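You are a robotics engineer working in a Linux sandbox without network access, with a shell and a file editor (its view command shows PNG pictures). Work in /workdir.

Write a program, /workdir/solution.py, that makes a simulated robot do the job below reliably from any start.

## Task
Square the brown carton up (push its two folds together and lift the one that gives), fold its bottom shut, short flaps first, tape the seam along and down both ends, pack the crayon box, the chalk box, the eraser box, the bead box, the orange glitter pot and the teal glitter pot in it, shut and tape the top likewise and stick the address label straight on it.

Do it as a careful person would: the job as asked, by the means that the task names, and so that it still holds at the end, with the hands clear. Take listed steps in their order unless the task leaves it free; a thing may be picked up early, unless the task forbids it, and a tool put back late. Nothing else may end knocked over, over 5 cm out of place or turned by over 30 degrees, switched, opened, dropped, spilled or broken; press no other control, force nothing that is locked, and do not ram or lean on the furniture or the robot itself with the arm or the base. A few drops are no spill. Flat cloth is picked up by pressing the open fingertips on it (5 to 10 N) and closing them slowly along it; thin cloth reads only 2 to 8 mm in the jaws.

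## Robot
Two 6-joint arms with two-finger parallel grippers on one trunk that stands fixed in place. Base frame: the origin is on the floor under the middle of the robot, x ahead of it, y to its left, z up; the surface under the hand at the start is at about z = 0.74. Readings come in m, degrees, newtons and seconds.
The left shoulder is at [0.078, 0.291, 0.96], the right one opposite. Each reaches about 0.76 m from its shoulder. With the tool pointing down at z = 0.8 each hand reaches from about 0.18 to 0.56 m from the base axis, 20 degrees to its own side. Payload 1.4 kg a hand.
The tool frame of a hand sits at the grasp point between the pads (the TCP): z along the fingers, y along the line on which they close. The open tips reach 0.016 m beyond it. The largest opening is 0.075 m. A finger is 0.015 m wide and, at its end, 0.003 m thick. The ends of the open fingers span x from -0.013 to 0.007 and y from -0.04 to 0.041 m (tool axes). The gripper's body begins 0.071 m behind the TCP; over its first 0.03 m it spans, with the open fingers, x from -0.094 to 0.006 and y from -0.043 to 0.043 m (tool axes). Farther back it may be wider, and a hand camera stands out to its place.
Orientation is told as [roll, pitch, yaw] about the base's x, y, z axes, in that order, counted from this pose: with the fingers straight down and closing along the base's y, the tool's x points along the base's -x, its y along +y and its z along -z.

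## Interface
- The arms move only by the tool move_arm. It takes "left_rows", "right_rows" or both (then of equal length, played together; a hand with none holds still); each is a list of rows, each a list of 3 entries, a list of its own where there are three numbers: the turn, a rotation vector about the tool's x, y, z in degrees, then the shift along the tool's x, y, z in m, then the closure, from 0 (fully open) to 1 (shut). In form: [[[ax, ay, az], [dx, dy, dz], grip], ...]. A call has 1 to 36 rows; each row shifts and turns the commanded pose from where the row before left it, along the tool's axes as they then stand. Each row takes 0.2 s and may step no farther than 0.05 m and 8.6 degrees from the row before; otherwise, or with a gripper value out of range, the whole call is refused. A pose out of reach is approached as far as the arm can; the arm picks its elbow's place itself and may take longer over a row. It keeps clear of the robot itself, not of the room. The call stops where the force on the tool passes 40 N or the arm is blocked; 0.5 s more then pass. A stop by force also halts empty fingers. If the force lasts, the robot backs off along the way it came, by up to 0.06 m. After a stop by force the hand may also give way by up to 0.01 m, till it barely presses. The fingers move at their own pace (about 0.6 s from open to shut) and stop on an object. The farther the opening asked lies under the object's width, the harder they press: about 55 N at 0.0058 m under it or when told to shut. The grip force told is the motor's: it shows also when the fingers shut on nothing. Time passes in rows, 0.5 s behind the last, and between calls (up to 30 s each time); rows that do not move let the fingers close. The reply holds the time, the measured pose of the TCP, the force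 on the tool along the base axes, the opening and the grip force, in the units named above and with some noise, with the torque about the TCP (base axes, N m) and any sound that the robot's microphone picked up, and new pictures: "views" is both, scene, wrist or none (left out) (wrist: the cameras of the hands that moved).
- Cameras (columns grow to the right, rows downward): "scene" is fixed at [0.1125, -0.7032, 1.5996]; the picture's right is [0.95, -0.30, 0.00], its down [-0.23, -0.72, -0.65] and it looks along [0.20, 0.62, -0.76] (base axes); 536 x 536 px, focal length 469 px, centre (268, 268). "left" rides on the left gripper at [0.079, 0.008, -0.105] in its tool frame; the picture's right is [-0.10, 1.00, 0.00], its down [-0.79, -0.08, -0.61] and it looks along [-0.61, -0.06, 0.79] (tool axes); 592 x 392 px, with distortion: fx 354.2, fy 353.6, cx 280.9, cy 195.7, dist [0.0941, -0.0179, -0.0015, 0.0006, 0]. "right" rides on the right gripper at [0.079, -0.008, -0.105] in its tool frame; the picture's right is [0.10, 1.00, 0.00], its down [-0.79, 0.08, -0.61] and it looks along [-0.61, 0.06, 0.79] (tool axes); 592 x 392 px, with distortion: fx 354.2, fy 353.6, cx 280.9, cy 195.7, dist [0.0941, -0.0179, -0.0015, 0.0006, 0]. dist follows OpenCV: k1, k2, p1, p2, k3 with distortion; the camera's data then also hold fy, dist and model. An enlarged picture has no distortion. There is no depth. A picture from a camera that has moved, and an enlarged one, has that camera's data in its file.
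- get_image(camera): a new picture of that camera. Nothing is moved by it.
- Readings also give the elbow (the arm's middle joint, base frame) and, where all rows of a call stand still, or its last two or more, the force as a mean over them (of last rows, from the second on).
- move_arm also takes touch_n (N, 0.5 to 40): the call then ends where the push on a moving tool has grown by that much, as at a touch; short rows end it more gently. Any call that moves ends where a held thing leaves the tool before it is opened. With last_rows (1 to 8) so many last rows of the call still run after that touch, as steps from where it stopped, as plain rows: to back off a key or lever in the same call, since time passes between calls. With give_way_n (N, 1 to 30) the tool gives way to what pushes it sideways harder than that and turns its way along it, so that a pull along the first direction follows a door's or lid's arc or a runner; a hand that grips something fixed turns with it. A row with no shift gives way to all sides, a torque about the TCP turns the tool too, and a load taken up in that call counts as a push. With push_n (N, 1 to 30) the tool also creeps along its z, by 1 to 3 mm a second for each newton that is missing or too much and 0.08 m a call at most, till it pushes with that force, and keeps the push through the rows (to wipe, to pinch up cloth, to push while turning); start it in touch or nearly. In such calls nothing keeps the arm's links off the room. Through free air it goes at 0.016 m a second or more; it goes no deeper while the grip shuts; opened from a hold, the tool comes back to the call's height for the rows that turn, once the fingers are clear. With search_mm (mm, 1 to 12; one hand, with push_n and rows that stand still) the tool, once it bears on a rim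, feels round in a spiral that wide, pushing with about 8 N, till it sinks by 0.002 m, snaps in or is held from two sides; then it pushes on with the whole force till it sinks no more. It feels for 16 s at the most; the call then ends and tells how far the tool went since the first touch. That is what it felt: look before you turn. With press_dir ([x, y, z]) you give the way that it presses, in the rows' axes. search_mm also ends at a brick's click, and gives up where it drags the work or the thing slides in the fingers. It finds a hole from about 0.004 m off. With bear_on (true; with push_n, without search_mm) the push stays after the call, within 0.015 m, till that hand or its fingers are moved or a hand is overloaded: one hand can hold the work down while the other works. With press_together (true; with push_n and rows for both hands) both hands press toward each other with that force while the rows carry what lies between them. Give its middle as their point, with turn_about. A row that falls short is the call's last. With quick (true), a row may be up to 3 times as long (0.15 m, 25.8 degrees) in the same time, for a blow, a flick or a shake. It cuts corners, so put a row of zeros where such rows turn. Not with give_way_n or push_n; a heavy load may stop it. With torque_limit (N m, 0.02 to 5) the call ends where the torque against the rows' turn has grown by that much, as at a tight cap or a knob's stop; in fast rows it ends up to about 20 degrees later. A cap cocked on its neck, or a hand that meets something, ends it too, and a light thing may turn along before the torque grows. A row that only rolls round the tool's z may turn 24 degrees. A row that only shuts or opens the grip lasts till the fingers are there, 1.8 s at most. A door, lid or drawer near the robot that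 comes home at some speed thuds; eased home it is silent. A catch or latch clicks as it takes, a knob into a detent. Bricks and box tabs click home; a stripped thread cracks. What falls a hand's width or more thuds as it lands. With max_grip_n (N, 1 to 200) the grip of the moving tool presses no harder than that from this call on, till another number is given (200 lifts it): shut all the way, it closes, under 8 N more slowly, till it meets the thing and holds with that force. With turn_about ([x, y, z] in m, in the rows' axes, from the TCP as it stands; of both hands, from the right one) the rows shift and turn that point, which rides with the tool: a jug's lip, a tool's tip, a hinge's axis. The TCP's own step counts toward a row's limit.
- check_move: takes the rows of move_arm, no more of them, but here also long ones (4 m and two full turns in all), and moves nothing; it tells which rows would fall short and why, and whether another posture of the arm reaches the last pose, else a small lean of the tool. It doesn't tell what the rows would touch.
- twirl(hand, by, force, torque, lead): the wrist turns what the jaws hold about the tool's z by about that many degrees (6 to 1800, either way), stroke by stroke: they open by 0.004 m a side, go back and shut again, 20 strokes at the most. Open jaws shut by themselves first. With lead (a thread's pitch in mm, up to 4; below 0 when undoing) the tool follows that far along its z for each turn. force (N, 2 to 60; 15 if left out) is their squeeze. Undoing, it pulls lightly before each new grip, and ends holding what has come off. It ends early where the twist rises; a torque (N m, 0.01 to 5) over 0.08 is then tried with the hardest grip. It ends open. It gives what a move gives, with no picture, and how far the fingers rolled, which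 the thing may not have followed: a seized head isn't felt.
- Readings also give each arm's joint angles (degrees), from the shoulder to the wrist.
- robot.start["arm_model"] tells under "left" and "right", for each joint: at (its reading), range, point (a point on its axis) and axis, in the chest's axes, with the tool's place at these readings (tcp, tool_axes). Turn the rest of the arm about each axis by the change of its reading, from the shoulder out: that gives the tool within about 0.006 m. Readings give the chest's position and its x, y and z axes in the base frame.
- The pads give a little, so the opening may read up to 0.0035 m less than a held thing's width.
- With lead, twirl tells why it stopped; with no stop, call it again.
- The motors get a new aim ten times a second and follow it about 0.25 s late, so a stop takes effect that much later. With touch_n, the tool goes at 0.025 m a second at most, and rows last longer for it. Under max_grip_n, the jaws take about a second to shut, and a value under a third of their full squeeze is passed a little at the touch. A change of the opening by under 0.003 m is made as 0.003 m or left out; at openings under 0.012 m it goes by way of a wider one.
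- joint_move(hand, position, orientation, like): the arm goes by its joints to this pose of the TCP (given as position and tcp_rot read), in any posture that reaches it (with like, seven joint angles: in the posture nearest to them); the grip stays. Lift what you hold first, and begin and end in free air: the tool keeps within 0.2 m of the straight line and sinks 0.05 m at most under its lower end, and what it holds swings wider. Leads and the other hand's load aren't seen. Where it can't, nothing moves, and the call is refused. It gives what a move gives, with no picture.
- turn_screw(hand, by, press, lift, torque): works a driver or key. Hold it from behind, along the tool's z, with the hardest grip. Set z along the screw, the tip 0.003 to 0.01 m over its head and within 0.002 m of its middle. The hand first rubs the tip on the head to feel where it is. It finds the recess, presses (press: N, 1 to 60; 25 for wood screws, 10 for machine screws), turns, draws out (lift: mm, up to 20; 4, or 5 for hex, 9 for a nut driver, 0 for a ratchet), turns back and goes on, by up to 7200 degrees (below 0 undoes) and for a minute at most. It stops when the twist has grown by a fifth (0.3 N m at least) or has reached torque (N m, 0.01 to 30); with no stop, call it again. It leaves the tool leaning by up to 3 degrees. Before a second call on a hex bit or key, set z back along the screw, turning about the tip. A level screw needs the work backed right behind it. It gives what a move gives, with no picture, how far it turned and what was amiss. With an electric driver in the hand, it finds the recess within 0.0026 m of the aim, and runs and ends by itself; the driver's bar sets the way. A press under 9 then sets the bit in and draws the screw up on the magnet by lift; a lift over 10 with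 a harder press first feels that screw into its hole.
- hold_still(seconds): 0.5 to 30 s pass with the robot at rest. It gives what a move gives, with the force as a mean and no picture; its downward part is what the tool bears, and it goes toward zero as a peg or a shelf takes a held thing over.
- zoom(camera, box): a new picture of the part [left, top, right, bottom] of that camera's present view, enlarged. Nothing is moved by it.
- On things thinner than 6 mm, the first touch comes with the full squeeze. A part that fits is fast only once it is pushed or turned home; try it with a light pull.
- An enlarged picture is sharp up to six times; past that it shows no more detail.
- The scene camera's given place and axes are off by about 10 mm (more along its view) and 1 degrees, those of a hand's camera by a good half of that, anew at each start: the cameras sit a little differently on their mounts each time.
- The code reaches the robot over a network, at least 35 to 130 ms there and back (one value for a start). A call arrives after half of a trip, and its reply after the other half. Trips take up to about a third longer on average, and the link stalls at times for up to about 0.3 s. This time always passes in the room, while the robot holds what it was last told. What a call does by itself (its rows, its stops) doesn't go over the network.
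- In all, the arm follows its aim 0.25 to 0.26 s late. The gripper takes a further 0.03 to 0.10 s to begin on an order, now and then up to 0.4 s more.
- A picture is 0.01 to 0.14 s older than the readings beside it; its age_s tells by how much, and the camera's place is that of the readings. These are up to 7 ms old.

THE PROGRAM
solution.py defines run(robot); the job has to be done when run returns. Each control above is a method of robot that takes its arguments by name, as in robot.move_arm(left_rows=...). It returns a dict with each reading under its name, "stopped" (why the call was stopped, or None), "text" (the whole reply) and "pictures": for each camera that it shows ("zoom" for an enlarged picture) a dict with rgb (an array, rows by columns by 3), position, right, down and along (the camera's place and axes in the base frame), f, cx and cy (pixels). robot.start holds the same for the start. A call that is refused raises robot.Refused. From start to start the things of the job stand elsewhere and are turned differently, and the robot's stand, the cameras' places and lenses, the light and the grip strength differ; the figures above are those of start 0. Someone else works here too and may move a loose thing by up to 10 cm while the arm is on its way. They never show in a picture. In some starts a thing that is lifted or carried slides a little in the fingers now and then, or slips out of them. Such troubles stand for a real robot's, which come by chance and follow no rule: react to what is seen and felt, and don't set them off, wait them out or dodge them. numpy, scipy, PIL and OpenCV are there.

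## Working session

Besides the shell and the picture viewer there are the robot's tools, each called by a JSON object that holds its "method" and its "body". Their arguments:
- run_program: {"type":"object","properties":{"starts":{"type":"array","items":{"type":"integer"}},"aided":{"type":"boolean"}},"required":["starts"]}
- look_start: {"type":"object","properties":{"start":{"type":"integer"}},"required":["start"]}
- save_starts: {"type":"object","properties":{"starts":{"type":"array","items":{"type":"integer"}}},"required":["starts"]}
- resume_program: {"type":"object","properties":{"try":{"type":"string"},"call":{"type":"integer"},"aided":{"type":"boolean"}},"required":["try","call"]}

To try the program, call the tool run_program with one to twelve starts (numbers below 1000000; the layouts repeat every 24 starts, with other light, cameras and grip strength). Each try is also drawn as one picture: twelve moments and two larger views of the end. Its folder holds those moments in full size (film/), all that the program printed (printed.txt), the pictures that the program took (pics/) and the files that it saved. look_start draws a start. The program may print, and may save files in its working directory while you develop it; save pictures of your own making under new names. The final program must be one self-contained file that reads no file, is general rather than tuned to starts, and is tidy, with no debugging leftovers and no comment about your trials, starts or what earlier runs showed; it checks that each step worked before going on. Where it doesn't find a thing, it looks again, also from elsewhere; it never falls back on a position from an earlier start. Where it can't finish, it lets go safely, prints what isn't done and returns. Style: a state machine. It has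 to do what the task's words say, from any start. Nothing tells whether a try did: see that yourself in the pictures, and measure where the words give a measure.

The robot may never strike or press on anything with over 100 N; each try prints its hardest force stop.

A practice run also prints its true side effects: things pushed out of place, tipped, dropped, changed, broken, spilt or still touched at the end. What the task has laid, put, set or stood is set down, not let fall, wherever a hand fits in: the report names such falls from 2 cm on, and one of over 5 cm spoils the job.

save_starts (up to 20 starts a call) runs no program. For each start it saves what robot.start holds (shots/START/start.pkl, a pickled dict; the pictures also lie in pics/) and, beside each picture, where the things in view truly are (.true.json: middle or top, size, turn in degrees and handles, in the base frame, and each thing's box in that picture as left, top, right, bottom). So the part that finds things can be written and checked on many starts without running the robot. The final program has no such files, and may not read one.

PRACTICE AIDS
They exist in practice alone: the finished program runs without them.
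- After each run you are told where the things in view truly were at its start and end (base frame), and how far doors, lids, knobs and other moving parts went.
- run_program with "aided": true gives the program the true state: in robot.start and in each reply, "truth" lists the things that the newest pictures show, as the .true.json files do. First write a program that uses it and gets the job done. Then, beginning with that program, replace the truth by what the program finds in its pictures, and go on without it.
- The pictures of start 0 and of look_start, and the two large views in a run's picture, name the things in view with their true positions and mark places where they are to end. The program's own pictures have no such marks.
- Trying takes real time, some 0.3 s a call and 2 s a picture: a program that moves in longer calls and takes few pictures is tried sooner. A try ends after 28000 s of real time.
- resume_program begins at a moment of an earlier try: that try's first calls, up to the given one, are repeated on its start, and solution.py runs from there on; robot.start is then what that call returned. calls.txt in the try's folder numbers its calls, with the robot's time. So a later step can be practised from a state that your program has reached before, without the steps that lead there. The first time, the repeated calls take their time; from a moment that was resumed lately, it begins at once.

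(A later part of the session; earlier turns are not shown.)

View /workdir/tmp/m.png

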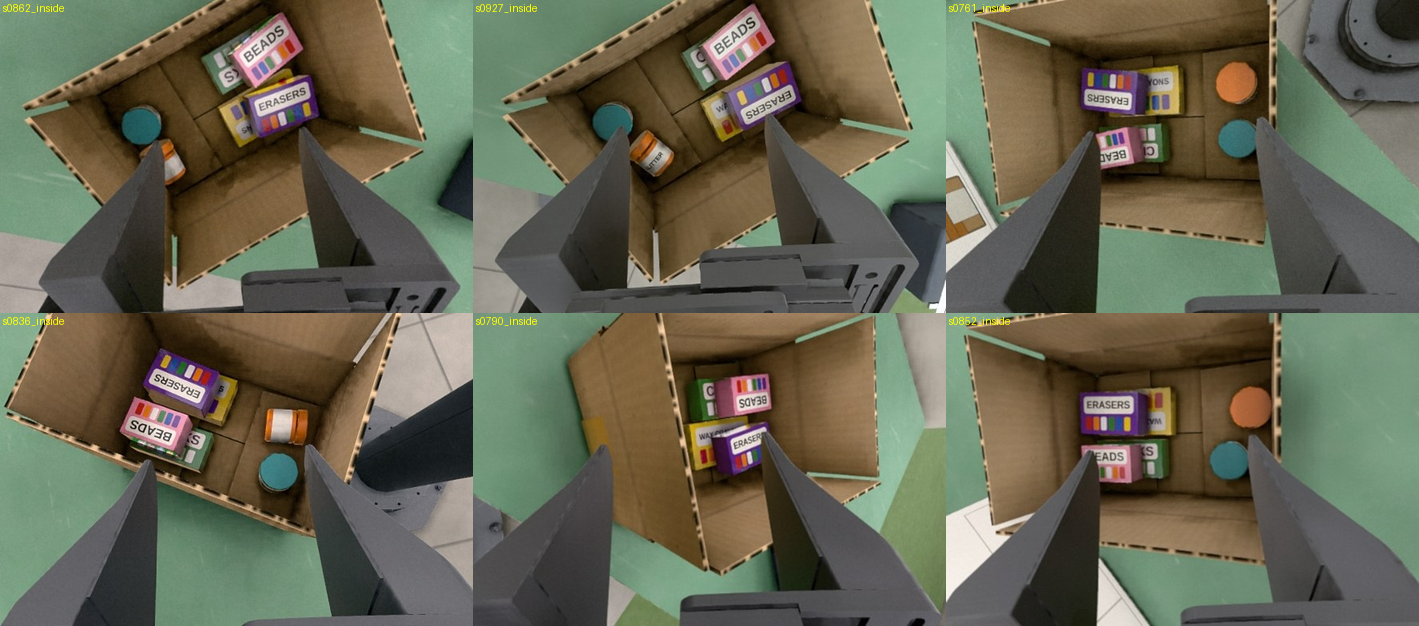

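```bash
cd /workdir && cat > tmp/t2.py <<'E'
import sys; sys.path.insert(0,'/workdir/dev')
from data import *
from off import _unpack
for f in sorted(glob.glob('/workdir/runs/1[34]*/d*_inside.pkl')):
    c,d=load(f); C=_unpack(d['carton']); out=[]
    for name,good in GOODS.items():
        colours, seen = c.colours(C.pose @ grid((-.1, -.07), (.1, .07), .003, FLOOR + good.goes_to[2] + good.size[2]))
        m=COLOURS[name](colours)&seen
        out.append('%d/%d/%d'%(m.sum(),ndimage.binary_opening(m,np.ones((2,2))).sum(),ndimage.binary_opening(m,np.ones((3,3))).sum()))
    print(f.split('runs/')[1],ints(1000*C.pose.local(c.pose.p)),*out)
E
python3 tmp/t2.py; grep -h "tape seen\|tape on lid" runs/147_*/log.txt | tr '\n' ';'; python3 dev/mont.py tmp/m.png 4 0.6 $(ls runs/147_start79/s*_tape_[lr]*.jpg | head -2) $(ls runs/147_start73/s*_tape_[lr]*.jpg | head -2) $(ls runs/147_start76/s*_tape_[lr]*.jpg | head -2) $(ls runs/147_start83/s*_tape_[lr]*.jpg | head -2) $(ls runs/147_start90/s*_tape_[lr]*.jpg | head -2) $(ls runs/147_start92/s*_tape_[lr]*.jpg | head -2)
```

```text
140_start73/d0825_inside.pkl (-26,59,292) 142/91/36 4/0/0 107/30/0 144/68/22 34/28/16 109/108/108
140_start76/d0779_inside.pkl (-29,56,290) 195/140/124 0/0/0 86/16/0 112/35/9 40/38/12 87/84/84
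140_start87/d1008_inside.pkl (-103,12,286) 251/173/107 3/0/0 99/47/0 130/68/54 125/123/109 108/108/106
140_start88/d0846_inside.pkl (-62,75,290) 110/86/50 11/0/0 97/32/0 122/44/24 87/84/66 102/101/99
140_start89/d0814_inside.pkl (-59,86,287) 160/112/70 15/8/0 111/46/0 130/69/31 138/136/126 106/105/105
140_start94/d0868_inside.pkl (-56,80,287) 173/133/59 10/6/0 111/50/0 112/47/21 130/128/108 96/95/93
147_start73/d0862_inside.pkl (-27,56,296) 158/114/70 3/0/0 105/49/0 138/52/0 29/16/0 113/113/113
147_start76/d0927_inside.pkl (-30,55,295) 167/97/75 3/0/0 89/26/0 99/40/0 35/28/0 83/80/76
147_start83/d0761_inside.pkl (-110,9,285) 271/192/108 7/4/0 129/61/27 134/76/66 121/119/113 92/91/89
147_start89/d0836_inside.pkl (-57,85,284) 102/79/63 10/8/0 113/44/0 142/64/46 66/56/9 110/110/108
147_start90/d0790_inside.pkl (-187,15,237) 182/154/116 3/0/0 79/51/9 223/173/117 25/15/9 0/0/0
147_start98/d0852_inside.pkl (-102,4,282) 130/93/65 14/8/0 94/44/24 140/83/59 109/107/91 95/94/94
  tape seen [1. 1. 1.];  tape on lid 1.0;  tape on lid 0.0;  tape on lid 0.0;  tape seen [0.05 0.53 1.  ];  tape seen [0.05 0.2  1.  ];  tape seen [1. 1. 1.];  tape seen [1. 1. 1.];  tape on lid 1.0;  tape on lid 0.0;  tape on lid 0.0;  tape seen [1. 1. 1.];  tape seen [0.08 1.   1.  ];  tape seen [0.05 1.   1.  ];  tape seen [0.05 1.   1.  ];  tape seen [0.05 1.   1.  ];  tape seen [1. 1. 1.];  tape on lid 1.0;  tape on lid 0.0;  tape on lid 0.025;  tape seen [1. 1. 1.];  tape seen [0.05 0.07 1.  ];  tape seen [0.05 0.   1.  ];  tape seen [0.05 0.07 1.  ];  tape seen [0.05 0.   1.  ];  tape seen [1. 1. 1.];  tape on lid 1.0;  tape on lid 0.425;  tape on lid 0.25;  tape seen [1. 1. 1.];  tape seen [1. 1. 1.];  tape on lid 1.0;  tape on lid 0.025;  tape seen [1. 1. 1.];  tape seen [1. 1. 1.];  tape on lid 1.0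;  tape on lid 0.0;  tape on lid 0.0;  tape seen [1. 1. 1.];  tape on lid 1.0;  tape on lid 0.0;  tape on lid 0.025;  tape seen [0.05 0.07 1.  ];  tape seen [0.98 1.   1.  ];  tape on lid 1.0;  tape on lid 0.05;  tape on lid 0.25;  tape seen [1. 1. 1.];
```

View /workdir/tmp/m.png

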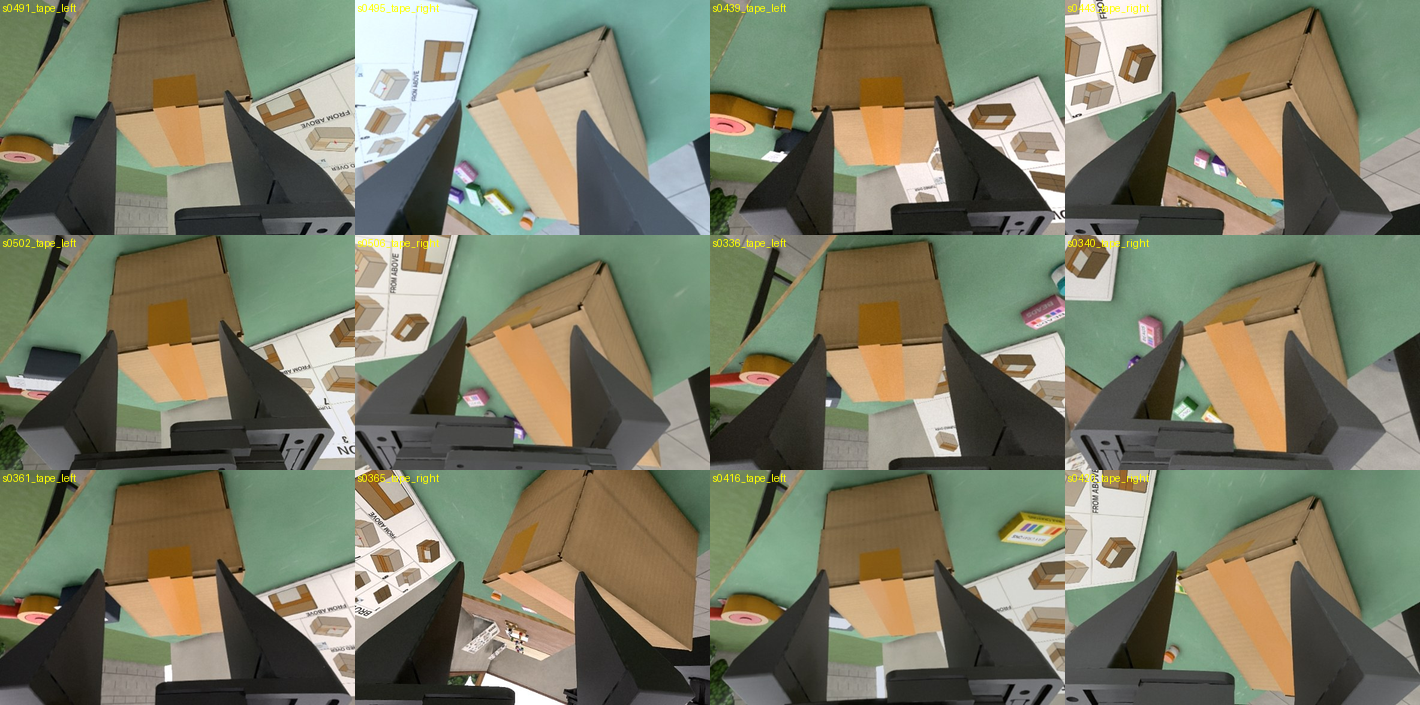

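```bash
cd /workdir && cat > tmp/t2.py <<'E'
import sys; sys.path.insert(0,'/workdir/dev')
from data import *
from off import _unpack
from PIL import Image
import os
for f in sorted(glob.glob('/workdir/runs/147*/d*_inside.pkl')):
    c,d=load(f); C=_unpack(d['carton']); out=[]
    for name,good in GOODS.items():
        colours, seen = c.colours(C.pose @ grid((-.1, -.07), (.1, .07), .003, FLOOR + good.goes_to[2] + good.size[2]))
        out.append('/'.join('%d'%ndimage.binary_opening(COLOURS[name](k*colours)&seen,np.ones((2,2))).sum() for k in (1,1.3,1.6,2)))
    print(f.split('runs/')[1],*out)
def prof(c,C):
    points = vec(*[(x, y, HINGE_HEIGHT[LEFT] + SKIN) for x in np.linspace(-.095, .095, 10) for y in (-.006, .006)])
    colours, seen = across_the_seam(c, C, points)
    blue = colours[..., 2] / (colours[..., 0] + 1)
    beside = np.where(seen, blue, 9)[::2].min(0); s = seen[1] & (beside < 9)
    d=np.where(s,100*(beside-blue[1]),np.nan).reshape(-1,2).mean(1)
    return ' '.join(' .' if np.isnan(v) else '%2d'%v for v in d)
for run in sorted(glob.glob('/workdir/runs/147*')):
    for f in sorted(glob.glob(run+'/d*_tape_left.pkl'))[:3]:
        c,d=load(f); C=_unpack(d['carton']); n=d['call']
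        r=[g for g in sorted(glob.glob(run+'/d*_tape_right.pkl')) if int(os.path.basename(g)[1:5])>n][0]
        s=[g for g in sorted(glob.glob(run+'/d*_check_tape0.pkl')) if int(os.path.basename(g)[1:5])<n][-1]
        print(os.path.basename(run)[9:],n,'|',prof(load(s)[0],C),'|',prof(c,C),'|',prof(load(r)[0],C))
E
python3 tmp/t2.py
```

```text
147_start73/d0862_inside.pkl 114/114/114/114 0/0/6/10 49/49/49/49 52/52/52/52 16/36/40/46 113/113/113/113
147_start76/d0927_inside.pkl 97/111/111/111 0/4/6/6 26/26/26/26 40/40/40/40 28/53/66/76 80/80/80/80
147_start83/d0761_inside.pkl 192/221/227/228 4/14/22/22 61/61/61/61 76/76/76/76 119/127/137/143 91/91/91/91
147_start89/d0836_inside.pkl 79/83/83/83 8/8/10/10 44/44/44/44 64/64/64/64 56/87/107/259 110/110/110/110
147_start90/d0790_inside.pkl 154/160/160/161 0/0/0/0 51/51/51/51 173/173/173/173 15/46/62/62 0/0/0/0
147_start98/d0852_inside.pkl 93/98/102/106 8/12/22/24 44/44/44/44 83/83/83/83 107/135/138/175 94/94/94/94
73 439 | 19 20 20 21 22 23 23 24 23 24 | 22 21 21 19 21 20 20 20 20 29 |  .  .  . 12 18 16 18 19 19 20
73 1019 | -1 -1 -2 -1 -1 -2 -1 -1 -1 23 |  1  0 -1 -1 -1  0 -1 -2  0 14 |  .  .  .  . -4 -1 -2 -1 -1 17
73 1120 | -1 -2 -1 -1 -1 -2 -1 -1 -2 21 |  0  0  0 -1 -4 -1 -1 -1 -1 15 |  .  .  .  . -6 -2 -2 -1 -1 15
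76 502 | 14 12 11 12 14 14 15 16 18 19 | 21 21 21 20 19 19 19 18 17 20 |  .  .  . 16 17 17 18 19 17 17
76 1073 | 16 16 16 14 13 14 15 16 17 17 | 23 23 22 22 22 21 21 20 19 27 |  .  .  .  .  . 18 16 17 17 17
79 491 |  9  9  8  7  8  9  9  8  7  8 | 17 17 18 17 17 17 17 16 16 19 |  .  . 17 17 19 19 20 20 18 21
79 585 | 10  9  9  7  8  7  9  8  7  9 | 17 17 19 17 18 18 17 16 16 20 |  .  .  .  .  . -22 -2  0  4 10
79 683 | 10  9  8  7  8  8  9  8  7  8 | 17 17 18 17 17 17 17 17 16 20 |  .  .  .  .  .  . -1  2  3 10
83 336 | 22 22 21 19 19 20 20 21 22 22 | 23 20 21 21 20 20 19 20 18 21 | -18 20 21 19 17 17 18 19 18 19
83 911 | 20 19 20 20 19 19 18 20 21 21 | 22 23 23 22 20 21 20 21 19 25 |  .  .  .  . -15  . 18 19 18 17
87 378 |  0 -1 -1 -1 -1 -1 -1  0  0 19 |  0  0 -1 -1 -1  0  0  0  0 34 | -14  .  .  .  .  . -1  0  0  9
87 481 | -1  0  0 -2 -1  0 -1 -1 -1 19 |  0 -1 -1 -1 -1 -1  0  0 -1 32 | -9  .  .  .  .  .  0 -1 -1  9
87 556 |  0 -1  0 -1 -1  0  0  0  0 18 |  0 -1 -1 -1 -1 -1  0  0  0 33 | -12  .  .  .  .  . -1  0 -1 10
89 342 | 17 16 16 14 13 14 14 14 14 16 | 20 18 18 18 17 16 16 15 14 24 |  .  . -53  . -11 -8 -6 -4  3 10
89 990 | 17 17 16 16 15 14 13 13 14 16 | 19 18 17 16 15 14 13 12 11 17 |  .  .  .  .  . 11 15 17 19 19
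90 361 | 22 23 22 20 20 21 21 20 22 22 | 21 22 23 23 23 23 24 23 23 27 |  .  .  .  .  . -13 -3 -1  1  5
90 946 | 21 20 21 21 20 20 20 20 21 22 | 20 21 22 23 24 25 26 26 25 35 |  .  .  .  .  . 20 19 19 18 20
92 416 | 19 20 19 21 21 20 20 20 21 22 | 16 16 17 16 18 18 19 18 18 20 |  .  5 17 16 16 18 17 17 16 18
95 387 | 25 25 23 21 22 24 23 22 22 22 | 27 26 24 23 22 23 24 23 24 33 | 34 20 20 19 18 18 20 19 18 19
98 363 |  0 -1 -1 -1 -1 -1 -2 -1 -3 14 |  0  0 -1  0 -1 -1 -1 -1  0 24 |  .  .  .  .  . -1  0  0  0  8
98 459 | 13 12 12 11 11 11 12 11 11 14 | 24 24 24 23 23 23 23 22 22 25 |  .  .  .  .  . -6 -3  0  4  9
98 1014 | 14 12 12 12 11 12 11 12 12 13 | 27 26 26 27 26 26 25 24 24 26 |  .  .  . -8  4 13 15 15 16 17
```

```bash
cd /workdir && cat > tmp/t2.py <<'E'
import sys; sys.path.insert(0,'/workdir/dev')
from data import *
from off import _unpack
import os
def tol(camera, carton,t):
    points = vec(*[(x, y, HINGE_HEIGHT[LEFT] + SKIN) for x in np.linspace(-.095, .095, 20) for y in (-.006, .006)])
    colours, seen = across_the_seam(camera, carton, points)
    blue = colours[..., 2] / (colours[..., 0] + 1)
    beside = np.where(seen, blue, 9)[::2].min(0)
    seen = seen[1] & (beside < 9)
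    return (blue[1] < beside - t)[seen].mean() if seen.mean() > .3 else np.nan
for run in sorted(glob.glob('/workdir/runs/14[07]*')):
    o=[]
    for f in sorted(glob.glob(run+'/d*_turn2.pkl')):
        L=[load(f[:-5]+'%d.pkl'%k) for k in range(3)]; G=_unpack(L[0][1]['guess'])
        if G.pose.R[2,2]<.5: continue
        C=postures(G)[0]; fit=locate_carton([c for c,_ in L],C,.02,8,bend=(0,)*4)
        o.append('%s %s'%('up' if G.lower==SHUT else 'TAPE',ints([100*np.nan_to_num(tol(c,fit.found,.05),nan=-.01) for c,_ in L])))
    if o: print(os.path.basename(run),*o,flush=True)
E
python3 tmp/t2.py
```

```text
140_start73 TAPE (100,2,75) up (0,32,8)
140_start76 TAPE (100,0,65) up (35,8,18)
140_start83 TAPE (100,8,57) up (0,0,-1)
140_start87 TAPE (100,100,70) up (68,30,5)
140_start88 TAPE (100,2,100) up (0,30,0)
140_start89 TAPE (100,5,80) up (22,35,8)
140_start92 TAPE (100,0,82) up (0,32,10)
140_start94 TAPE (100,0,78) up (45,35,2)
147_start73 TAPE (100,100,100) up (0,32,15)
147_start76 TAPE (100,100,98) up (10,28,10)
147_start83 TAPE (100,0,50) up (10,25,5)
147_start89 TAPE (100,0,62) up (28,30,10)
147_start90 TAPE (100,0,100)
147_start92 TAPE (100,0,100) up (0,35,5)
147_start95 TAPE (100,0,100) up (5,32,15)
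147_start98 TAPE (100,0,85) up (40,30,8)
```

```bash
cd /workdir && diff -r tmp/src_147 src | grep -c '^[<>]' && grep -n "TABLE_MIDDLE" src/*.py | cut -c1-140; grep -n "#" runs/147_start87/log.txt | sed -n '/== tape/,/TROUBLE/p' | head -5; W=150 bash dev/r.sh 147_start87 297 372 | head -70
```

```text
46
src/c_cam.py:5:TABLE_MIDDLE = vec((.39, -.45), (.72, -.45), (.72, .5), (.39, .5))
src/d_body.py:45:        self.table = TABLE_MIDDLE
src/g7_see.py:173:    shade = np.log((colours + 5) / np.median(colours[green & (inside(TABLE_MIDDLE, points) > 0)], 0))
src/g7_see.py:317:        if body.table is TABLE_MIDDLE:
src/h_job.py:147:        body.table = TABLE_MIDDLE
120:== tape #297 t542 wall 729
121:   #301 gun (357,-633) 20 o0.85 c1.43 s0.39 err (-7,-4) 0
122:#308 t561 gun r (310,-667,745) e(-1,1,1) r(0,0,0) f(2,-1,-5) w22 F7 L(25,-8,-17)
123:   #310 carton (483,-46,861) -35 th90 (90,90,91,90) o0.92 c1.88 s0.78 |  Kb:90 Fb:90 Lb:90 Kw:92 Lw:88 in (490,-47,901) -35.0
124:  #319 (-121,-42,-15,3,0) (-114,-1,-46) trim (0,0,11)
== tape #297 t542 wall 729
   #301 gun (357,-633) 20 o0.85 c1.43 s0.39 err (-7,-4) 0
#308 t561 gun r (310,-667,745) e(-1,1,1) r(0,0,0) f(2,-1,-5) w22 F7 L(25,-8,-17)
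   #310 carton (483,-46,861) -35 th90 (90,90,91,90) o0.92 c1.88 s0.78 |  Kb:90 Fb:90 Lb:90
  #319 (-121,-42,-15,3,0) (-114,-1,-46) trim (0,0,11)
  #320 (-114,-42,-15,5,0) (-113,-2,-41) trim (0,2,10)
  #321 (-114,-31,-15,5,0) (-113,-1,-35) trim (0,2,12)
  #322 (-114,-22,-15,5,0) (-112,0,-25) trim (0,3,13)
  #323 (-114,-15,-15,5,0) (-112,0,-14) trim (0,3,13)
  #324 (-112,-11,-15,2,0) (-112,0,-10) trim (0,3,12)
  #325 (-112,-8,-15,2,0) (-112,1,-9) trim (0,2,13)
  #326 (-112,-5,-15,2,0) (-112,0,-5) trim (0,2,13)
  #327 (-112,-2,-15,2,0) (-112,1,0) trim (0,2,11)
  #328 (-112,1,-15,2,0) (-110,1,4) trim (0,1,9)
  #329 (-107,4,-15,2,-1) (-112,3,-9) trim (4,-1,8)
  #330 (-112,3,-15,2,0) (-110,0,4) trim (4,-1,7)
  #331 (-107,4,-15,2,-1) (-110,-5,7) trim (0,2,0)
  #332 (-107,7,-15,3,-1) (-112,-6,6) trim (1,6,2)
  #333 (-109,6,-15,3,-2) (-114,-1,0) trim (2,6,4)
  #334 (-112,7,-15,2,0) (-110,4,5) trim (2,4,5)
  #335 (-107,5,-15,4,-2) (-109,0,8) trim (0,4,-1)
  #336 (-106,8,-15,4,-2) (-109,0,8) trim (1,4,1)
  #337 (-106,8,-15,4,-2) (-109,-1,8) trim (0,4,1)
  #338 (-106,8,-15,5,-2) (-109,-1,8) trim (0,5,1)
  #339 (-106,8,-15,5,-3) (-109,0,9) trim (0,5,0)
  #340 (-106,9,-15,6,-3) (-109,0,9) trim (0,5,1)
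  #341 (-106,9,-15,6,-3) (-109,-1,9) trim (0,5,1)
  #342 (-106,9,-15,6,-3) (-109,0,9) trim (0,5,1)
  #343 (-106,9,-15,6,-3) (-109,-1,9) trim (0,6,1)
  #344 (-106,9,-15,6,-4) (-109,-1,9) trim (0,6,1)
  #345 (-106,9,-15,6,-4) (-109,0,9) trim (1,6,1)
  #346 (-106,9,-15,6,-4) (-109,0,9) trim (1,6,1)
  #347 (-106,9,-15,6,-4) (-109,0,9) trim (1,7,1)
  #348 (-106,9,-15,6,-4) (-109,0,10) trim (1,7,1)
#348 t607 trouble l (435,-9,918) e(4,-6,8) r(-2,-2,0) f(0,0,-15) w70 F16 L(14,9,-10) | r (651,-141,1103) e(4,2,1) r(1,-1,0) f(-6,2,-5) w22 F12 L(-10,3
   #349 trouble T(490,-48,861) -36  Kb:90 Fb:90 Lb:90
TROUBLE tape the roller does not get over the edge @tape:3076>begin:1894
  #350 t616 move_arm !!  heard: snap
   #358 gun (364,-634) 19 o0.82 c1.39 s0.32 err (-6,-2) 0
== review #364 t640 wall 873
```

```bash
cd /workdir && cat > tmp/t3.py <<'E'
import glob,re,sys
for f in sorted(glob.glob('/workdir/runs/%s_start*/log.txt'%sys.argv[1])):
    seqs=[];cur=None
    for l in open(f):
        m=re.match(r'  #(\d+) \((-?\d+),(-?\d+),(-?\d+),(-?\d+),(-?\d+)\) \((-?\d+),(-?\d+),(-?\d+)\) trim',l)
        if m:
            n,x,z,lean,px,pz,rx,ry,rz=map(int,m.groups())
            if lean==-15:
                if z==-42 and px==3: cur=[n]; seqs.append(cur); wall=None
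                elif z==-15 and px==5: wall=rx
                elif wall is not None:
                    if rz<-4 and pz==0: wall=rx
                    cur.append('%s%d,%d'%('^' if pz==0 else '>',rx-wall,rz))
            elif cur and len(cur)<99 and cur[-1]!='OK': cur.append('OK')
    for s in seqs: print(f.split('/')[3][9:],*s[:1],*s[3:][:17],s[-1] if len(s)>20 else '')
E
python3 tmp/t3.py 147
```

```text
73 386 ^1,-4 ^5,0 ^5,1 ^6,2 ^17,7 OK 
73 961 ^0,-7 ^0,-2 ^2,4 >0,-2 ^0,-4 ^1,2 >0,-7 ^0,-6 ^5,7 >4,7 >3,6 >2,7 >2,6 >1,6 >1,6 >0,5 >0,4 >0,4
73 1062 ^0,-5 ^0,-2 ^3,5 >1,2 >1,2 >0,-2 ^0,-4 ^2,3 >0,0 ^4,6 >4,7 >3,7 >3,8 >3,8 >3,8 >3,8 >3,8 >3,8
73 1160 ^3,-1 ^5,1 ^5,1 ^5,1 ^22,7 OK 
76 453 ^5,-2 ^6,-1 ^6,-1 ^21,6 OK 
76 1021 ^6,1 ^16,6 OK 
79 437 ^4,2 ^4,2 ^6,3 ^7,4 ^21,6 OK 
79 532 ^0,-6 ^5,2 ^5,2 ^6,3 ^7,5 >32,9 OK 
79 630 ^3,-3 ^4,-1 ^7,3 ^9,5 >16,9 OK 
79 726 ^4,0 ^18,3 OK 
83 285 ^0,-4 ^5,-1 ^6,1 ^12,5 >44,6 OK 
83 861 ^13,4 ^24,4 OK 
87 319 ^0,-5 ^0,0 ^2,4 >0,-9 ^2,4 >2,7 >0,6 >-2,0 ^2,5 >3,8 >3,8 >3,8 >3,8 >3,9 >3,9 >3,9 >3,9 >3,10
87 422 ^0,-2 ^0,-1 ^0,1 ^1,3 ^5,8 >4,8 >3,7 >3,7 >3,7 >3,7 >2,7 >2,7 >1,7 >1,7 >1,7 >3,9 >3,9 >4,9
87 522 
87 598 ^-1,-4 ^-1,-3 ^0,4 >0,-12 ^0,-12 ^1,4 >-1,-10 ^0,-7 ^5,10 >5,10 >4,10 >4,10 >3,10 >3,10 >3,10 >3,10 >3,10 >3,10
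89 291 ^7,2 ^10,4 >41,6 OK 
89 938 ^2,-3 ^6,1 ^7,3 ^22,8 OK 
90 311 ^0,-8 ^5,-1 ^10,4 >42,7 OK 
90 892 ^5,-1 ^6,0 ^6,1 ^19,7 OK 
92 365 ^4,-2 ^4,-2 ^7,2 ^19,5 OK 
95 331 ^0,-5 ^5,1 ^5,1 ^7,4 ^11,6 >42,8 OK 
98 305 ^2,-4 ^6,3 ^8,5 >6,3 >5,2 >4,2 >4,2 >4,2 >4,2 >4,2 >4,2 >4,2 >4,2 >4,2 >4,2 >4,3 >4,3 >4,2
98 403 ^1,-2 ^1,-2 ^2,-1 ^5,3 ^8,7 >10,9 >24,10 OK 
98 962 ^7,3 ^6,3 ^6,3 ^6,3 ^9,5 >34,9 OK 
```

```bash
cd /workdir && cat > tmp/e2.py <<'E'
exec(open('dev/ed.py').read())
between('g3_tape', '        climbed = rounded = 0', '        self.trim[::2] = 0\n        for x in np.linspace(max', '''        climbed = rounded = 0
        while True:
            x, _, z = self.roller
            wall = x if z < -.004 else wall
            if x > wall + .014:
                break
            if climbed + rounded > 24:
                raise Trouble("the roller does not get over the edge")
            if x < wall + .0095:
                self.roll(wall, min(.003 * climbed - .011, z + .012, .024), -15, max(.4 * climbed - 2, 2))
                climbed += 1
            else:
                self.trim[::2] = 0
                self.roll(x + .003, max(z, .004), -15, min(2 + .6 * rounded, 6), -1 - .2 * rounded)
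                rounded += 1
''')
sub('g7_see', '(blue[1] < beside - .09)', '(blue[1] < beside - .05)')
between('g7_see', '    def tape_missing(self, carton):', '    def label(self, place', '''    def tape_missing(self, carton):
        """Whether the seam or an end wall is seen to lack tape."""
        body = self.body
        lid, ends = tape_on_lid(body.look(carton.pose.p + .04 * Z, .15), carton), []
        for hand, end in zip(HANDS, (-1, 1)):
            camera = body.view(hand, carton.pose @ vec(end * END, 0, .025), .24, carton.pose.R @ vec(end, 0, .5)); keep(camera, "tape_" + hand); dump(camera, "tape_" + hand, carton=carton)
            lid = np.fmax(lid, tape_on_lid(camera, carton)) if hand == "left" else lid
            ends.append(tape_on_end(camera, carton, end))
            body.park(hand)
        log("  tape seen", np.round([lid, *ends], 2))
        return (vec(lid, *ends) < (.92, .4, .4)).any()

    def in_carton(self, name, carton):
        """Whether the left hand's camera, from right over the carton, shows one of the goods in it."""
        good = GOODS[name]
        top = FLOOR + good.goes_to[2] + good.size[2]
        camera = self.body.view("left", carton.pose @ vec(good.goes_to[0] / 2, 0, top), .3, 6 * Z); keep(camera, "in_" + name); dump(camera, "in_" + name, carton=carton)
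        colours, seen = camera.colours(carton.pose @ grid((-.1, -.07), (.1, .07), .003, top))
        own = COLOURS[name](colours) | (name == "chalk box") & is_table(colours); log("   in carton", ndimage.binary_opening(own & seen, np.ones((2, 2))).sum(), seen.mean().round(2), ints(1000 * carton.pose.local(camera.pose.p)))
        return ndimage.binary_opening(own & seen, np.ones((2, 2))).sum() > 14

''')
sub('g7_see', '''upright = fit is fits[0] and not tape_on_lid(cameras[0], fit.found) > .5;''', '''upright = fit is fits[0] and guess.upper != SHUT and not tape_on_lid(cameras[0], fit.found) > .85;''')
between('g7_see', '    def beside_carton(self, name, camera):', '    def overviews(self):', '''    def unmistakable(self, name, camera):
        """The picture for finding one of the goods, with the carton and the gun's roll of tape marked as unseen."""
        carton, gun = self.body.things.get("carton"), self.places.get("gun")
        if name not in GOODS:
            return camera
        camera = camera.placed(camera.pose)
        camera.clear = camera.clear.copy()
        for points in ([panel_corners(carton).reshape(-1, 3)] if isinstance(carton, Carton) else []) + (
                [gun @ drum(.032, .009, .066, 0, .06)] if gun else []):
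            if camera.pose.local(points)[:, 2].min() > .03:
                cv2.fillConvexPoly(camera.clear, cv2.convexHull(camera.project(points).astype(np.int32)), 0)
        return camera

''')
sub('g7_see', 'self.beside_carton(', 'self.unmistakable(', 0)
sub('g7_see', 'return fit.own > .15 and', 'return fit.own > .2 and')
sub('d_body', '''from as near and as much from one side as the arm easily gets."""''', '''from as near and as much from one side as the arm easily gets.

        The longer `side` is, the more the side counts."""''')
sub('d_body', '@ SIGHT @ unit(side)', '@ SIGHT @ side')
sub('h_job', '''        if name not in body.things and eyes.seek(name):
            body.travel("left", body.lookout("left", self.carton.pose.p, .3), 0)
''', '''        if name not in body.things and eyes.seek(name):
''')
E
python3 tmp/e2.py; grep -n "body.view(\|lookout(" src/*.py | cut -c1-210; grep -h "  label \|label [a-z(]" runs/14[0-7]_*/log.txt | grep -v "==" | cut -c1-150; grep -h " o0\.[012][0-9] c" runs/147_*/log.txt | grep -v carton | awk '{for(i=1;i<=NF;i++) if($i ~ /^c[0-9]/ && substr($i,2)+0>0.8) print}' | cut -c1-110 | awk '{k=$2 $3; n[k]++; if (n[k]<=4) print}' | head -30
```

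```text
src/d_body.py:438:    def lookout(self, hand, target, distance, side=Z):
src/d_body.py:452:        self.travel(hand, self.lookout(hand, target, distance, side), 0)
src/g7_see.py:324:                camera = body.view(hand, vec(x, y, TABLE), .4)
src/g7_see.py:397:                cameras.append(body.view(hand, guess.pose.p, .38, guess.pose.R @ vec(-SIDE[hand], 0, 1)))
src/g7_see.py:412:            camera = body.view(hand, carton.pose @ vec(end * END, 0, .025), .24, carton.pose.R @ vec(end, 0, .5)); keep(camera, "tape_" + hand); dump(camera, "tape_" + hand, carton=carton)
src/g7_see.py:423:        camera = self.body.view("left", carton.pose @ vec(good.goes_to[0] / 2, 0, top), .3, 6 * Z); keep(camera, "in_" + name); dump(camera, "in_" + name, carton=carton)
src/g7_see.py:434:                cameras.append(self.body.view("left", place.p, .3))
src/g7_see.py:446:            cameras.append(body.view(hand, guess.pose.p, .42, vec(-.5, SIDE[hand], .8)))
src/h_job.py:198:        body.travel("left", body.lookout("left", eyes.places[name].p, .2), 0)
src/h_job.py:413:            body.travel("right", body.lookout("right", eyes.places["feeder"].shifted(.075 * Z).p, .25))
  label (np.float64(31.850356734362336), (-60, 1), (40, 10), (180, 40, 0))
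TROUBLE label stopped in row 2 (right hand): the force on the tool passed its limit at 40 N (the readings are from @label:3081>take:2182>move:693>play
TROUBLE label the feeder is not to be seen @label:3078>confirm:2577>find:2566
TROUBLE label the feeder is not to be seen @label:3078>confirm:2577>find:2566
TROUBLE label the feeder is not to be seen @label:3078>confirm:2577>find:2566
end #1108 t2031 wall 2393 ['stick the label on', 'put the tape gun back']
end #866 t1613 wall 1780 ['fold the top shut and tape it', 'stick the label on', 'put the tape gun back']
end #369 t611 wall 502 ['square the carton up', 'fold the bottom shut and tape it', 'pack the crayon box', 'pack the chalk box', 'pack the eraser box'
end #181 t256 wall 285 ['square the carton up', 'fold the bottom shut and tape it', 'pack the crayon box', 'pack the chalk box', 'pack the eraser box'
end #480 t984 wall 1232 ['pack the crayon box', 'pack the chalk box', 'pack the eraser box', 'pack the bead box', 'pack the orange glitter pot', 'pack
end #1198 t2275 wall 2567 ['fold the top shut and tape it', 'stick the label on', 'put the tape gun back']
  label (np.float64(49.14892504980118), (20, -1), (10, 38), (0, 30, 0))
    label taken (-19,-4,86) yaw 5.3 tilt 43
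    label laid (3,-6,24) yaw -2.3 tilt 29
   #1019 label (1,1,0) -2.1 o0.97 c1.56 s0.96
    label smoothed (-18,-11,-2) yaw -6.3 tilt 0
   #1051 label (-12,-4,0) -6.4 o0.96 c1.53 s1.00
  label (np.float64(39.50204574517085), (-60, 1), (40, 20), (180, 30, 10))
    label taken (-26,3,68) yaw -17.9 tilt 56
    label laid (10,-6,26) yaw -1.4 tilt 28
   #1010 label (5,-8,0) 1.3 o0.94 c1.62 s0.99
    label smoothed (-25,-8,-2) yaw 13.6 tilt 0
   #1044 label (-25,-9,0) 13.3 o0.96 c1.55 s1.00
end #1084 t2032 wall 2411 ['stick the label on']
end #368 t702 wall 829 ['fold the bottom shut and tape it', 'pack the crayon box', 'pack the chalk box', 'pack the eraser box', 'pack the bead box', '
end #778 t1505 wall 1699 ['pack the orange glitter pot', 'pack the teal glitter pot', 'fold the top shut and tape it', 'stick the label on', 'put the 
  label (np.float64(75.68400093943981), (-40, 1), (40, 0), (180, 40, 0))
    label taken (-22,-2,68) yaw -5.7 tilt 51
    label laid (3,0,28) yaw -1.2 tilt 32
   #1043 label (2,-1,0) 0.8 o0.90 c1.43 s0.98
    label smoothed (-12,-1,-2) yaw 1.8 tilt 0
   #1075 label (-6,-1,0) 2.4 o0.93 c1.49 s1.00
end #572 t1004 wall 1256 ['fold the bottom shut and tape it', 'pack the crayon box', 'pack the chalk box', 'pack the eraser box', 'pack the bead box',
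end #41 t160 wall 182 ['square the carton up', 'fold the bottom shut and tape it', 'pack the crayon box', 'pack the chalk box', 'pack the eraser box',
end #235 t331 wall 173 ['square the carton up', 'fold the bottom shut and tape it', 'pack the crayon box', 'pack the chalk box', 'pack the eraser box'
end #284 t522 wall 160 ['fold the bottom shut and tape it', 'pack the crayon box', 'pack the chalk box', 'pack the eraser box', 'pack the bead box', '
end #824 t1519 wall 63 ['fold the top shut and tape it', 'stick the label on', 'put the tape gun back']
end #212 t383 wall 385 ['square the carton up', 'fold the bottom shut and tape it', 'pack the crayon box', 'pack the chalk box', 'pack the eraser box'
end #277 t500 wall 526 ['square the carton up', 'fold the bottom shut and tape it', 'pack the crayon box', 'pack the chalk box', 'pack the eraser box'
  label (np.float64(50.32825476405905), (-50, 1), (40, 20), (180, 40, 0))
    label taken (-18,-3,74) yaw -12.7 tilt 42
    label laid (4,-4,27) yaw -0.2 tilt 30
   #1242 label (0,-2,0) 1.1 o0.93 c1.49 s0.97
   #1255 label (-3,-3,0) 0.5 o0.95 c1.52 s1.00
    label smoothed (6,5,-2) yaw -0.2 tilt 0
   #1280 label (-3,-3,0) 0.3 o0.95 c1.52 s1.00
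  label (np.float64(71.71403712255511), (40, -1), (10, 38), (0, 30, 0))
    label taken (-14,-15,86) yaw 2.5 tilt 58
    label laid (3,1,24) yaw 2.6 tilt 28
   #1099 label (-1,1,0) 2.6 o0.94 c1.51 s0.97
   #1111 label (-3,2,0) 2.2 o0.95 c1.52 s1.00
    label smoothed (-5,2,-2) yaw 1.9 tilt 0
   #1134 label (-3,2,0) 2.6 o0.95 c1.52 s1.00
end #789 t1523 wall 1911 ['fold the bottom shut and tape it', 'pack the crayon box', 'pack the chalk box', 'pack the eraser box', 'pack the bead box',
  label (np.float64(23.818805816966112), (-50, 1), (30, 10), (180, 40, 0))
    label taken (-14,-8,74) yaw -8.8 tilt 34
    label laid (5,-7,26) yaw -1.2 tilt 30
   #934 label (4,-6,0) -0.9 o0.93 c1.53 s0.98
   #947 label (3,-4,0) -0.5 o0.97 c1.55 s1.00
    label smoothed (4,2,-1) yaw -1.0 tilt 0
   #970 label (2,-3,0) -1.0 o0.97 c1.55 s1.00
end #671 t1267 wall 1602 ['fold the bottom shut and tape it', 'pack the crayon box', 'pack the chalk box', 'pack the eraser box', 'pack the bead box',
  label (np.float64(52.93236816761661), (-50, 1), (40, 30), (180, 40, 0))
    label taken (-16,8,71) yaw -10.8 tilt 45
    label laid (15,1,26) yaw 7.3 tilt 28
   #1017 label (9,-6,0) 8.6 o0.93 c1.60 s0.99
   #1025 label (-3,1,0) 0.1 o0.93 c1.62 s0.99
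   #1038 label (-3,5,0) 0.2 o0.96 c1.65 s1.00
    label smoothed (5,-6,-2) yaw -0.3 tilt 0
   #1063 label (-4,7,0) 0.5 o0.95 c1.64 s1.00
  label (np.float64(70.88460912406103), (90, 1), (0, 38), (0, 20, 20))
    label taken (-1,-5,100) yaw -14.0 tilt 35
    label laid (9,0,24) yaw 4.4 tilt 18
   #973 label (4,1,0) -4.0 o0.91 c1.15 s0.97
   #986 label (5,-6,0) -7.6 o0.93 c1.57 s1.00
    label smoothed (2,-8,-2) yaw -7.5 tilt 0
   #1011 label (5,-5,0) -7.3 o0.93 c1.55 s1.00
end #652 t1344 wall 1587 ['pack the crayon box', 'pack the chalk box', 'pack the eraser box', 'pack the bead box', 'pack the orange glitter pot', 'pac
end #608 t1171 wall 1421 ['pack the crayon box', 'pack the chalk box', 'pack the eraser box', 'pack the bead box', 'pack the orange glitter pot', 'pac
  label (np.float64(185.6357970980667), (80, 1), (0, 38), (0, 40, 20))
    label taken (6,-15,97) yaw -18.3 tilt 52
    label laid (13,1,28) yaw 4.7 tilt 13
   #1038 label (10,-4,0) 38.2 o0.78 c1.02 s0.94
TROUBLE stick_label the right arm cannot reach @stick_label:3187>correct:2280>lower:2273>move:717>in_joints:388
TROUBLE stick_label the right arm cannot reach @stick_label:3179>bring:2265>travel:928
TROUBLE stick_label the right arm cannot reach @stick_label:3179>bring:2265>travel:928
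TROUBLE stick_label the right arm cannot reach @stick_label:3179>bring:2265>travel:928
end #1056 t2046 wall 2472 ['stick the label on', 'put the tape gun back']
   #18 card (744,89) -109 o0.15 c1.14 s0.10 
   #22 card (238,-207) 77 o0.00 c0.92 s0.24 
   #34 card (267,-30) -21 o0.01 c1.28 s0.33 
   #116 card (145,-485) 60 o0.00 c1.44 s0.05 
   #125 bead box (506,163) 112 o0.29 c0.85 s1.82 err (-10,-12) -89
   #549 crayon box (517,339) 111 o0.01 c0.92 s0.98 err (19,442) -30
   #553 crayon box (501,-130) 134 o0.12 c1.36 s0.05 err (3,-27) -7
   #627 chalk box (511,351) 112 o0.01 c1.04 s1.00 err (-28,417) -29
   #631 chalk box (515,342) 110 o0.01 c1.08 s1.00 err (-24,408) -31
   #686 eraser box (578,361) 92 o0.02 c1.17 s1.00 err (72,475) -38
   #690 eraser box (578,359) 90 o0.02 c1.16 s1.00 err (72,473) -40
   #698 eraser box (563,351) 5 o0.03 c1.08 s0.48 err (57,465) 55
   #613 crayon box (448,294) 28 o0.01 c0.95 s1.00 err (-44,393) 67
   #617 crayon box (449,-112) 98 o0.00 c1.18 s0.21 err (-43,-13) -43
   #696 chalk box (453,301) 31 o0.01 c1.11 s1.00 err (-76,362) 71
   #700 chalk box (450,296) 32 o0.01 c1.10 s1.00 err (-79,357) 72
   #753 eraser box (586,282) 57 o0.03 c1.18 s1.00 err (84,387) -80
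```

```bash
cd /workdir && cat > tmp/e2.py <<'E'
exec(open('dev/ed.py').read())
sub('d_body', '''from as near and as much from one side as the arm easily gets.

        The longer `side` is, the more the side counts."""''', '''from as near and as much from one side as the arm easily gets."""''')
sub('d_body', '300 * ATTITUDES @ self.eye(hand).R @ SIGHT @ side', 'keen * ATTITUDES @ self.eye(hand).R @ SIGHT @ unit(side)')
sub('d_body', 'def lookout(self, hand, target, distance, side=Z):', 'def lookout(self, hand, target, distance, side=Z, keen=300):')
sub('d_body', '''side=Z):
        self.travel(hand, self.lookout(hand, target, distance, side), 0)''', '''side=Z, keen=300):
        self.travel(hand, self.lookout(hand, target, distance, side, keen), 0)''')
sub('g7_see', '.3, 6 * Z)', '.3, keen=1800)')
E
python3 tmp/e2.py; ls runs/147_start98/s*label* runs/147_start90/s*label*; python3 dev/mont.py tmp/m.png 4 0.7 runs/147_start98/s*label_taken* $(ls runs/147_start98/s*label_laid* runs/147_start98/s*label_fit* | head -2) runs/147_start90/s*label_taken* runs/147_start90/s*label_laid* $(ls runs/147_start90/s*label_fit*); cat dev/t201.py
```

```text
runs/147_start90/s0964_label_taken.jpg
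runs/147_start90/s0972_label_laid.jpg
runs/147_start90/s0973_label_fit.jpg
runs/147_start90/s0985_smooth_label0.jpg
runs/147_start90/s0986_label_fit.jpg
runs/147_start90/s1008_smooth_label0.jpg
runs/147_start90/s1009_label_smoothed.jpg
runs/147_start90/s1010_smooth_label0.jpg
runs/147_start90/s1011_label_fit.jpg
runs/147_start98/s1032_label_taken.jpg
runs/147_start98/s1037_label_laid.jpg
runs/147_start98/s1038_label_fit.jpg
from off import *
import lib,sys
for n in map(int,sys.argv[1:]):
    job=pickle.load(open('/workdir/tmp/job%d_label.pkl'%n,'rb')); body=job.body
    lib.log=lambda *a: print(n, round(a[1][0]), a[1][1:], end=' ')
    label=job.eyes.places['feeder'].shifted(.075*Z)
    try:
        L=Labelling(body,label,job.carton)
        others = [TABLE_TOP] + [thing for name, thing in body.things.items() if name not in ("carton", "feeder")]
        print(label.p[:2].round(2), round(label.yaw), body.ease("right", stack(L.way), others+[job.carton.hull], width=.02, touched=[feeder_under(label)]).round())
    except Trouble as e: print(n,e)
```

View /workdir/tmp/m.png

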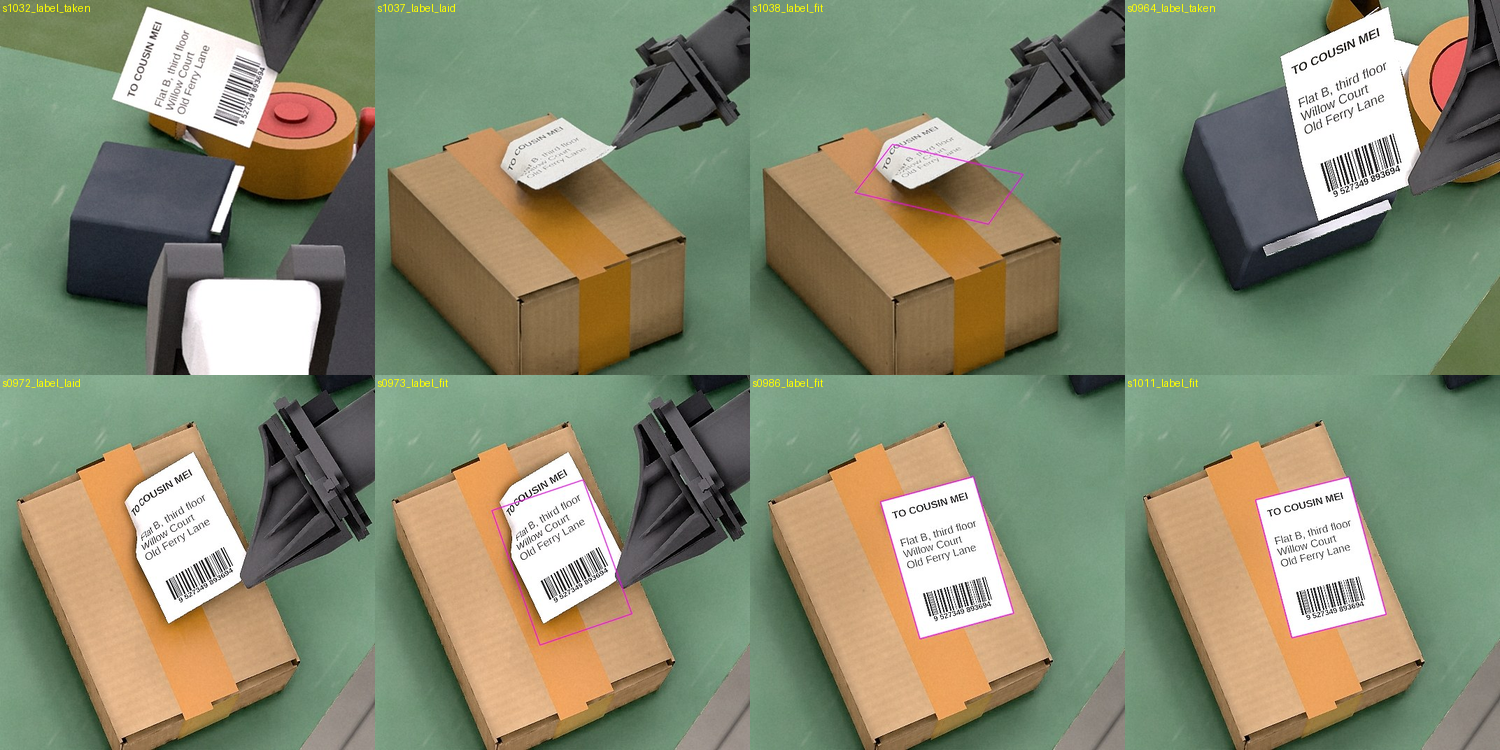

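```bash
cd /workdir; cat src/*.py > tmp/lib.py; cd dev; ls ../tmp/job*_label.pkl | wc -l; (timeout 560 python3 t201.py 0 1 2 3 4 5 6 7 8 9 10 11 > ../tmp/a.txt &  timeout 560 python3 t201.py 12 13 14 15 16 17 18 19 20 21 22 23 > ../tmp/b.txt; wait); cat ../tmp/a.txt ../tmp/b.txt
```

```text
24
0 199 ((50, 1), (30, 20), (0, 30, 28)) [ 0.41 -0.49] -13 [21. 22. 24. 17.]
1 51 ((-40, 1), (40, 30), (180, 40, 0)) [ 0.48 -0.48] 4 [11. 14. 15. 12.]
2 208 ((80, 1), (0, 38), (0, 40, 28)) [ 0.28 -0.35] 9 [13.  9. 12.  4.]
3 33 ((-40, 1), (40, 20), (180, 40, 0)) [ 0.55 -0.38] 25 [15. 22. 19. 13.]
4 48 ((40, -1), (10, 38), (0, 30, 0)) [ 0.37 -0.47] 19 [13. 10. 14. 13.]
5 122 ((50, 1), (10, 30), (0, 30, 28)) [ 0.47 -0.36] 16 [17. 19. 20. 13.]
6 124 ((80, 1), (0, 38), (0, 40, 28)) [ 0.38 -0.38] 0 [12. 17. 16. 11.]
7 102 ((-50, 1), (40, 38), (180, 40, 0)) [ 0.46 -0.42] 20 [ 7. 12. 13.  9.]
8 46 ((20, -1), (40, 0), (0, 30, 0)) [ 0.52 -0.42] -10 [13. 17. 14.  9.]
9 122 ((-80, 1), (0, 20), (180, 40, 0)) [ 0.34 -0.39] -18 [9. 6. 8. 4.]
10 105 ((-60, 1), (40, 38), (180, 30, 10)) [ 0.41 -0.51] 12 [ 7. 13. 13.  9.]
11 19 ((-40, 1), (30, 10), (180, 40, 0)) [ 0.61 -0.52] 29 [15. 23. 35. 29.]
12 113 ((80, 1), (0, 30), (0, 40, 28)) [ 0.42 -0.32] 0 [11. 13. 17. 12.]
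13 56 ((30, -1), (10, 38), (0, 20, 0)) [ 0.4  -0.46] 25 [12.  9. 13. 16.]
14 15 ((10, -1), (30, 0), (0, 30, 0)) [ 0.58 -0.41] 1 [15. 17. 16. 17.]
15 108 ((80, 1), (0, 30), (0, 40, 28)) [ 0.47 -0.45] -20 [13. 13. 20. 14.]
16 32 ((30, -1), (10, 38), (0, 20, 0)) [ 0.31 -0.52] 8 [19. 14. 19. 16.]
17 49 ((-50, 1), (40, 30), (180, 40, 0)) [ 0.52 -0.38] 25 [14. 17. 19. 14.]
18 89 ((90, 1), (0, 38), (0, 30, 20)) [ 0.45 -0.36] -32 [26. 14. 25. 18.]
19 117 ((80, 1), (0, 38), (0, 40, 28)) [ 0.44 -0.43] -14 [16. 17. 22. 21.]
20 32 ((-40, 1), (40, 20), (180, 40, 0)) [ 0.55 -0.35] 16 [14. 17. 18. 15.]
21 119 ((50, 1), (30, 20), (0, 30, 28)) [ 0.44 -0.42] -4 [24. 22. 23. 16.]
22 51 ((20, -1), (40, 0), (0, 30, 0)) [ 0.48 -0.51] -23 [12. 17. 13.  9.]
23 116 ((50, 1), (30, 10), (0, 30, 28)) [ 0.44 -0.36] 9 [13. 18. 18. 12.]
```

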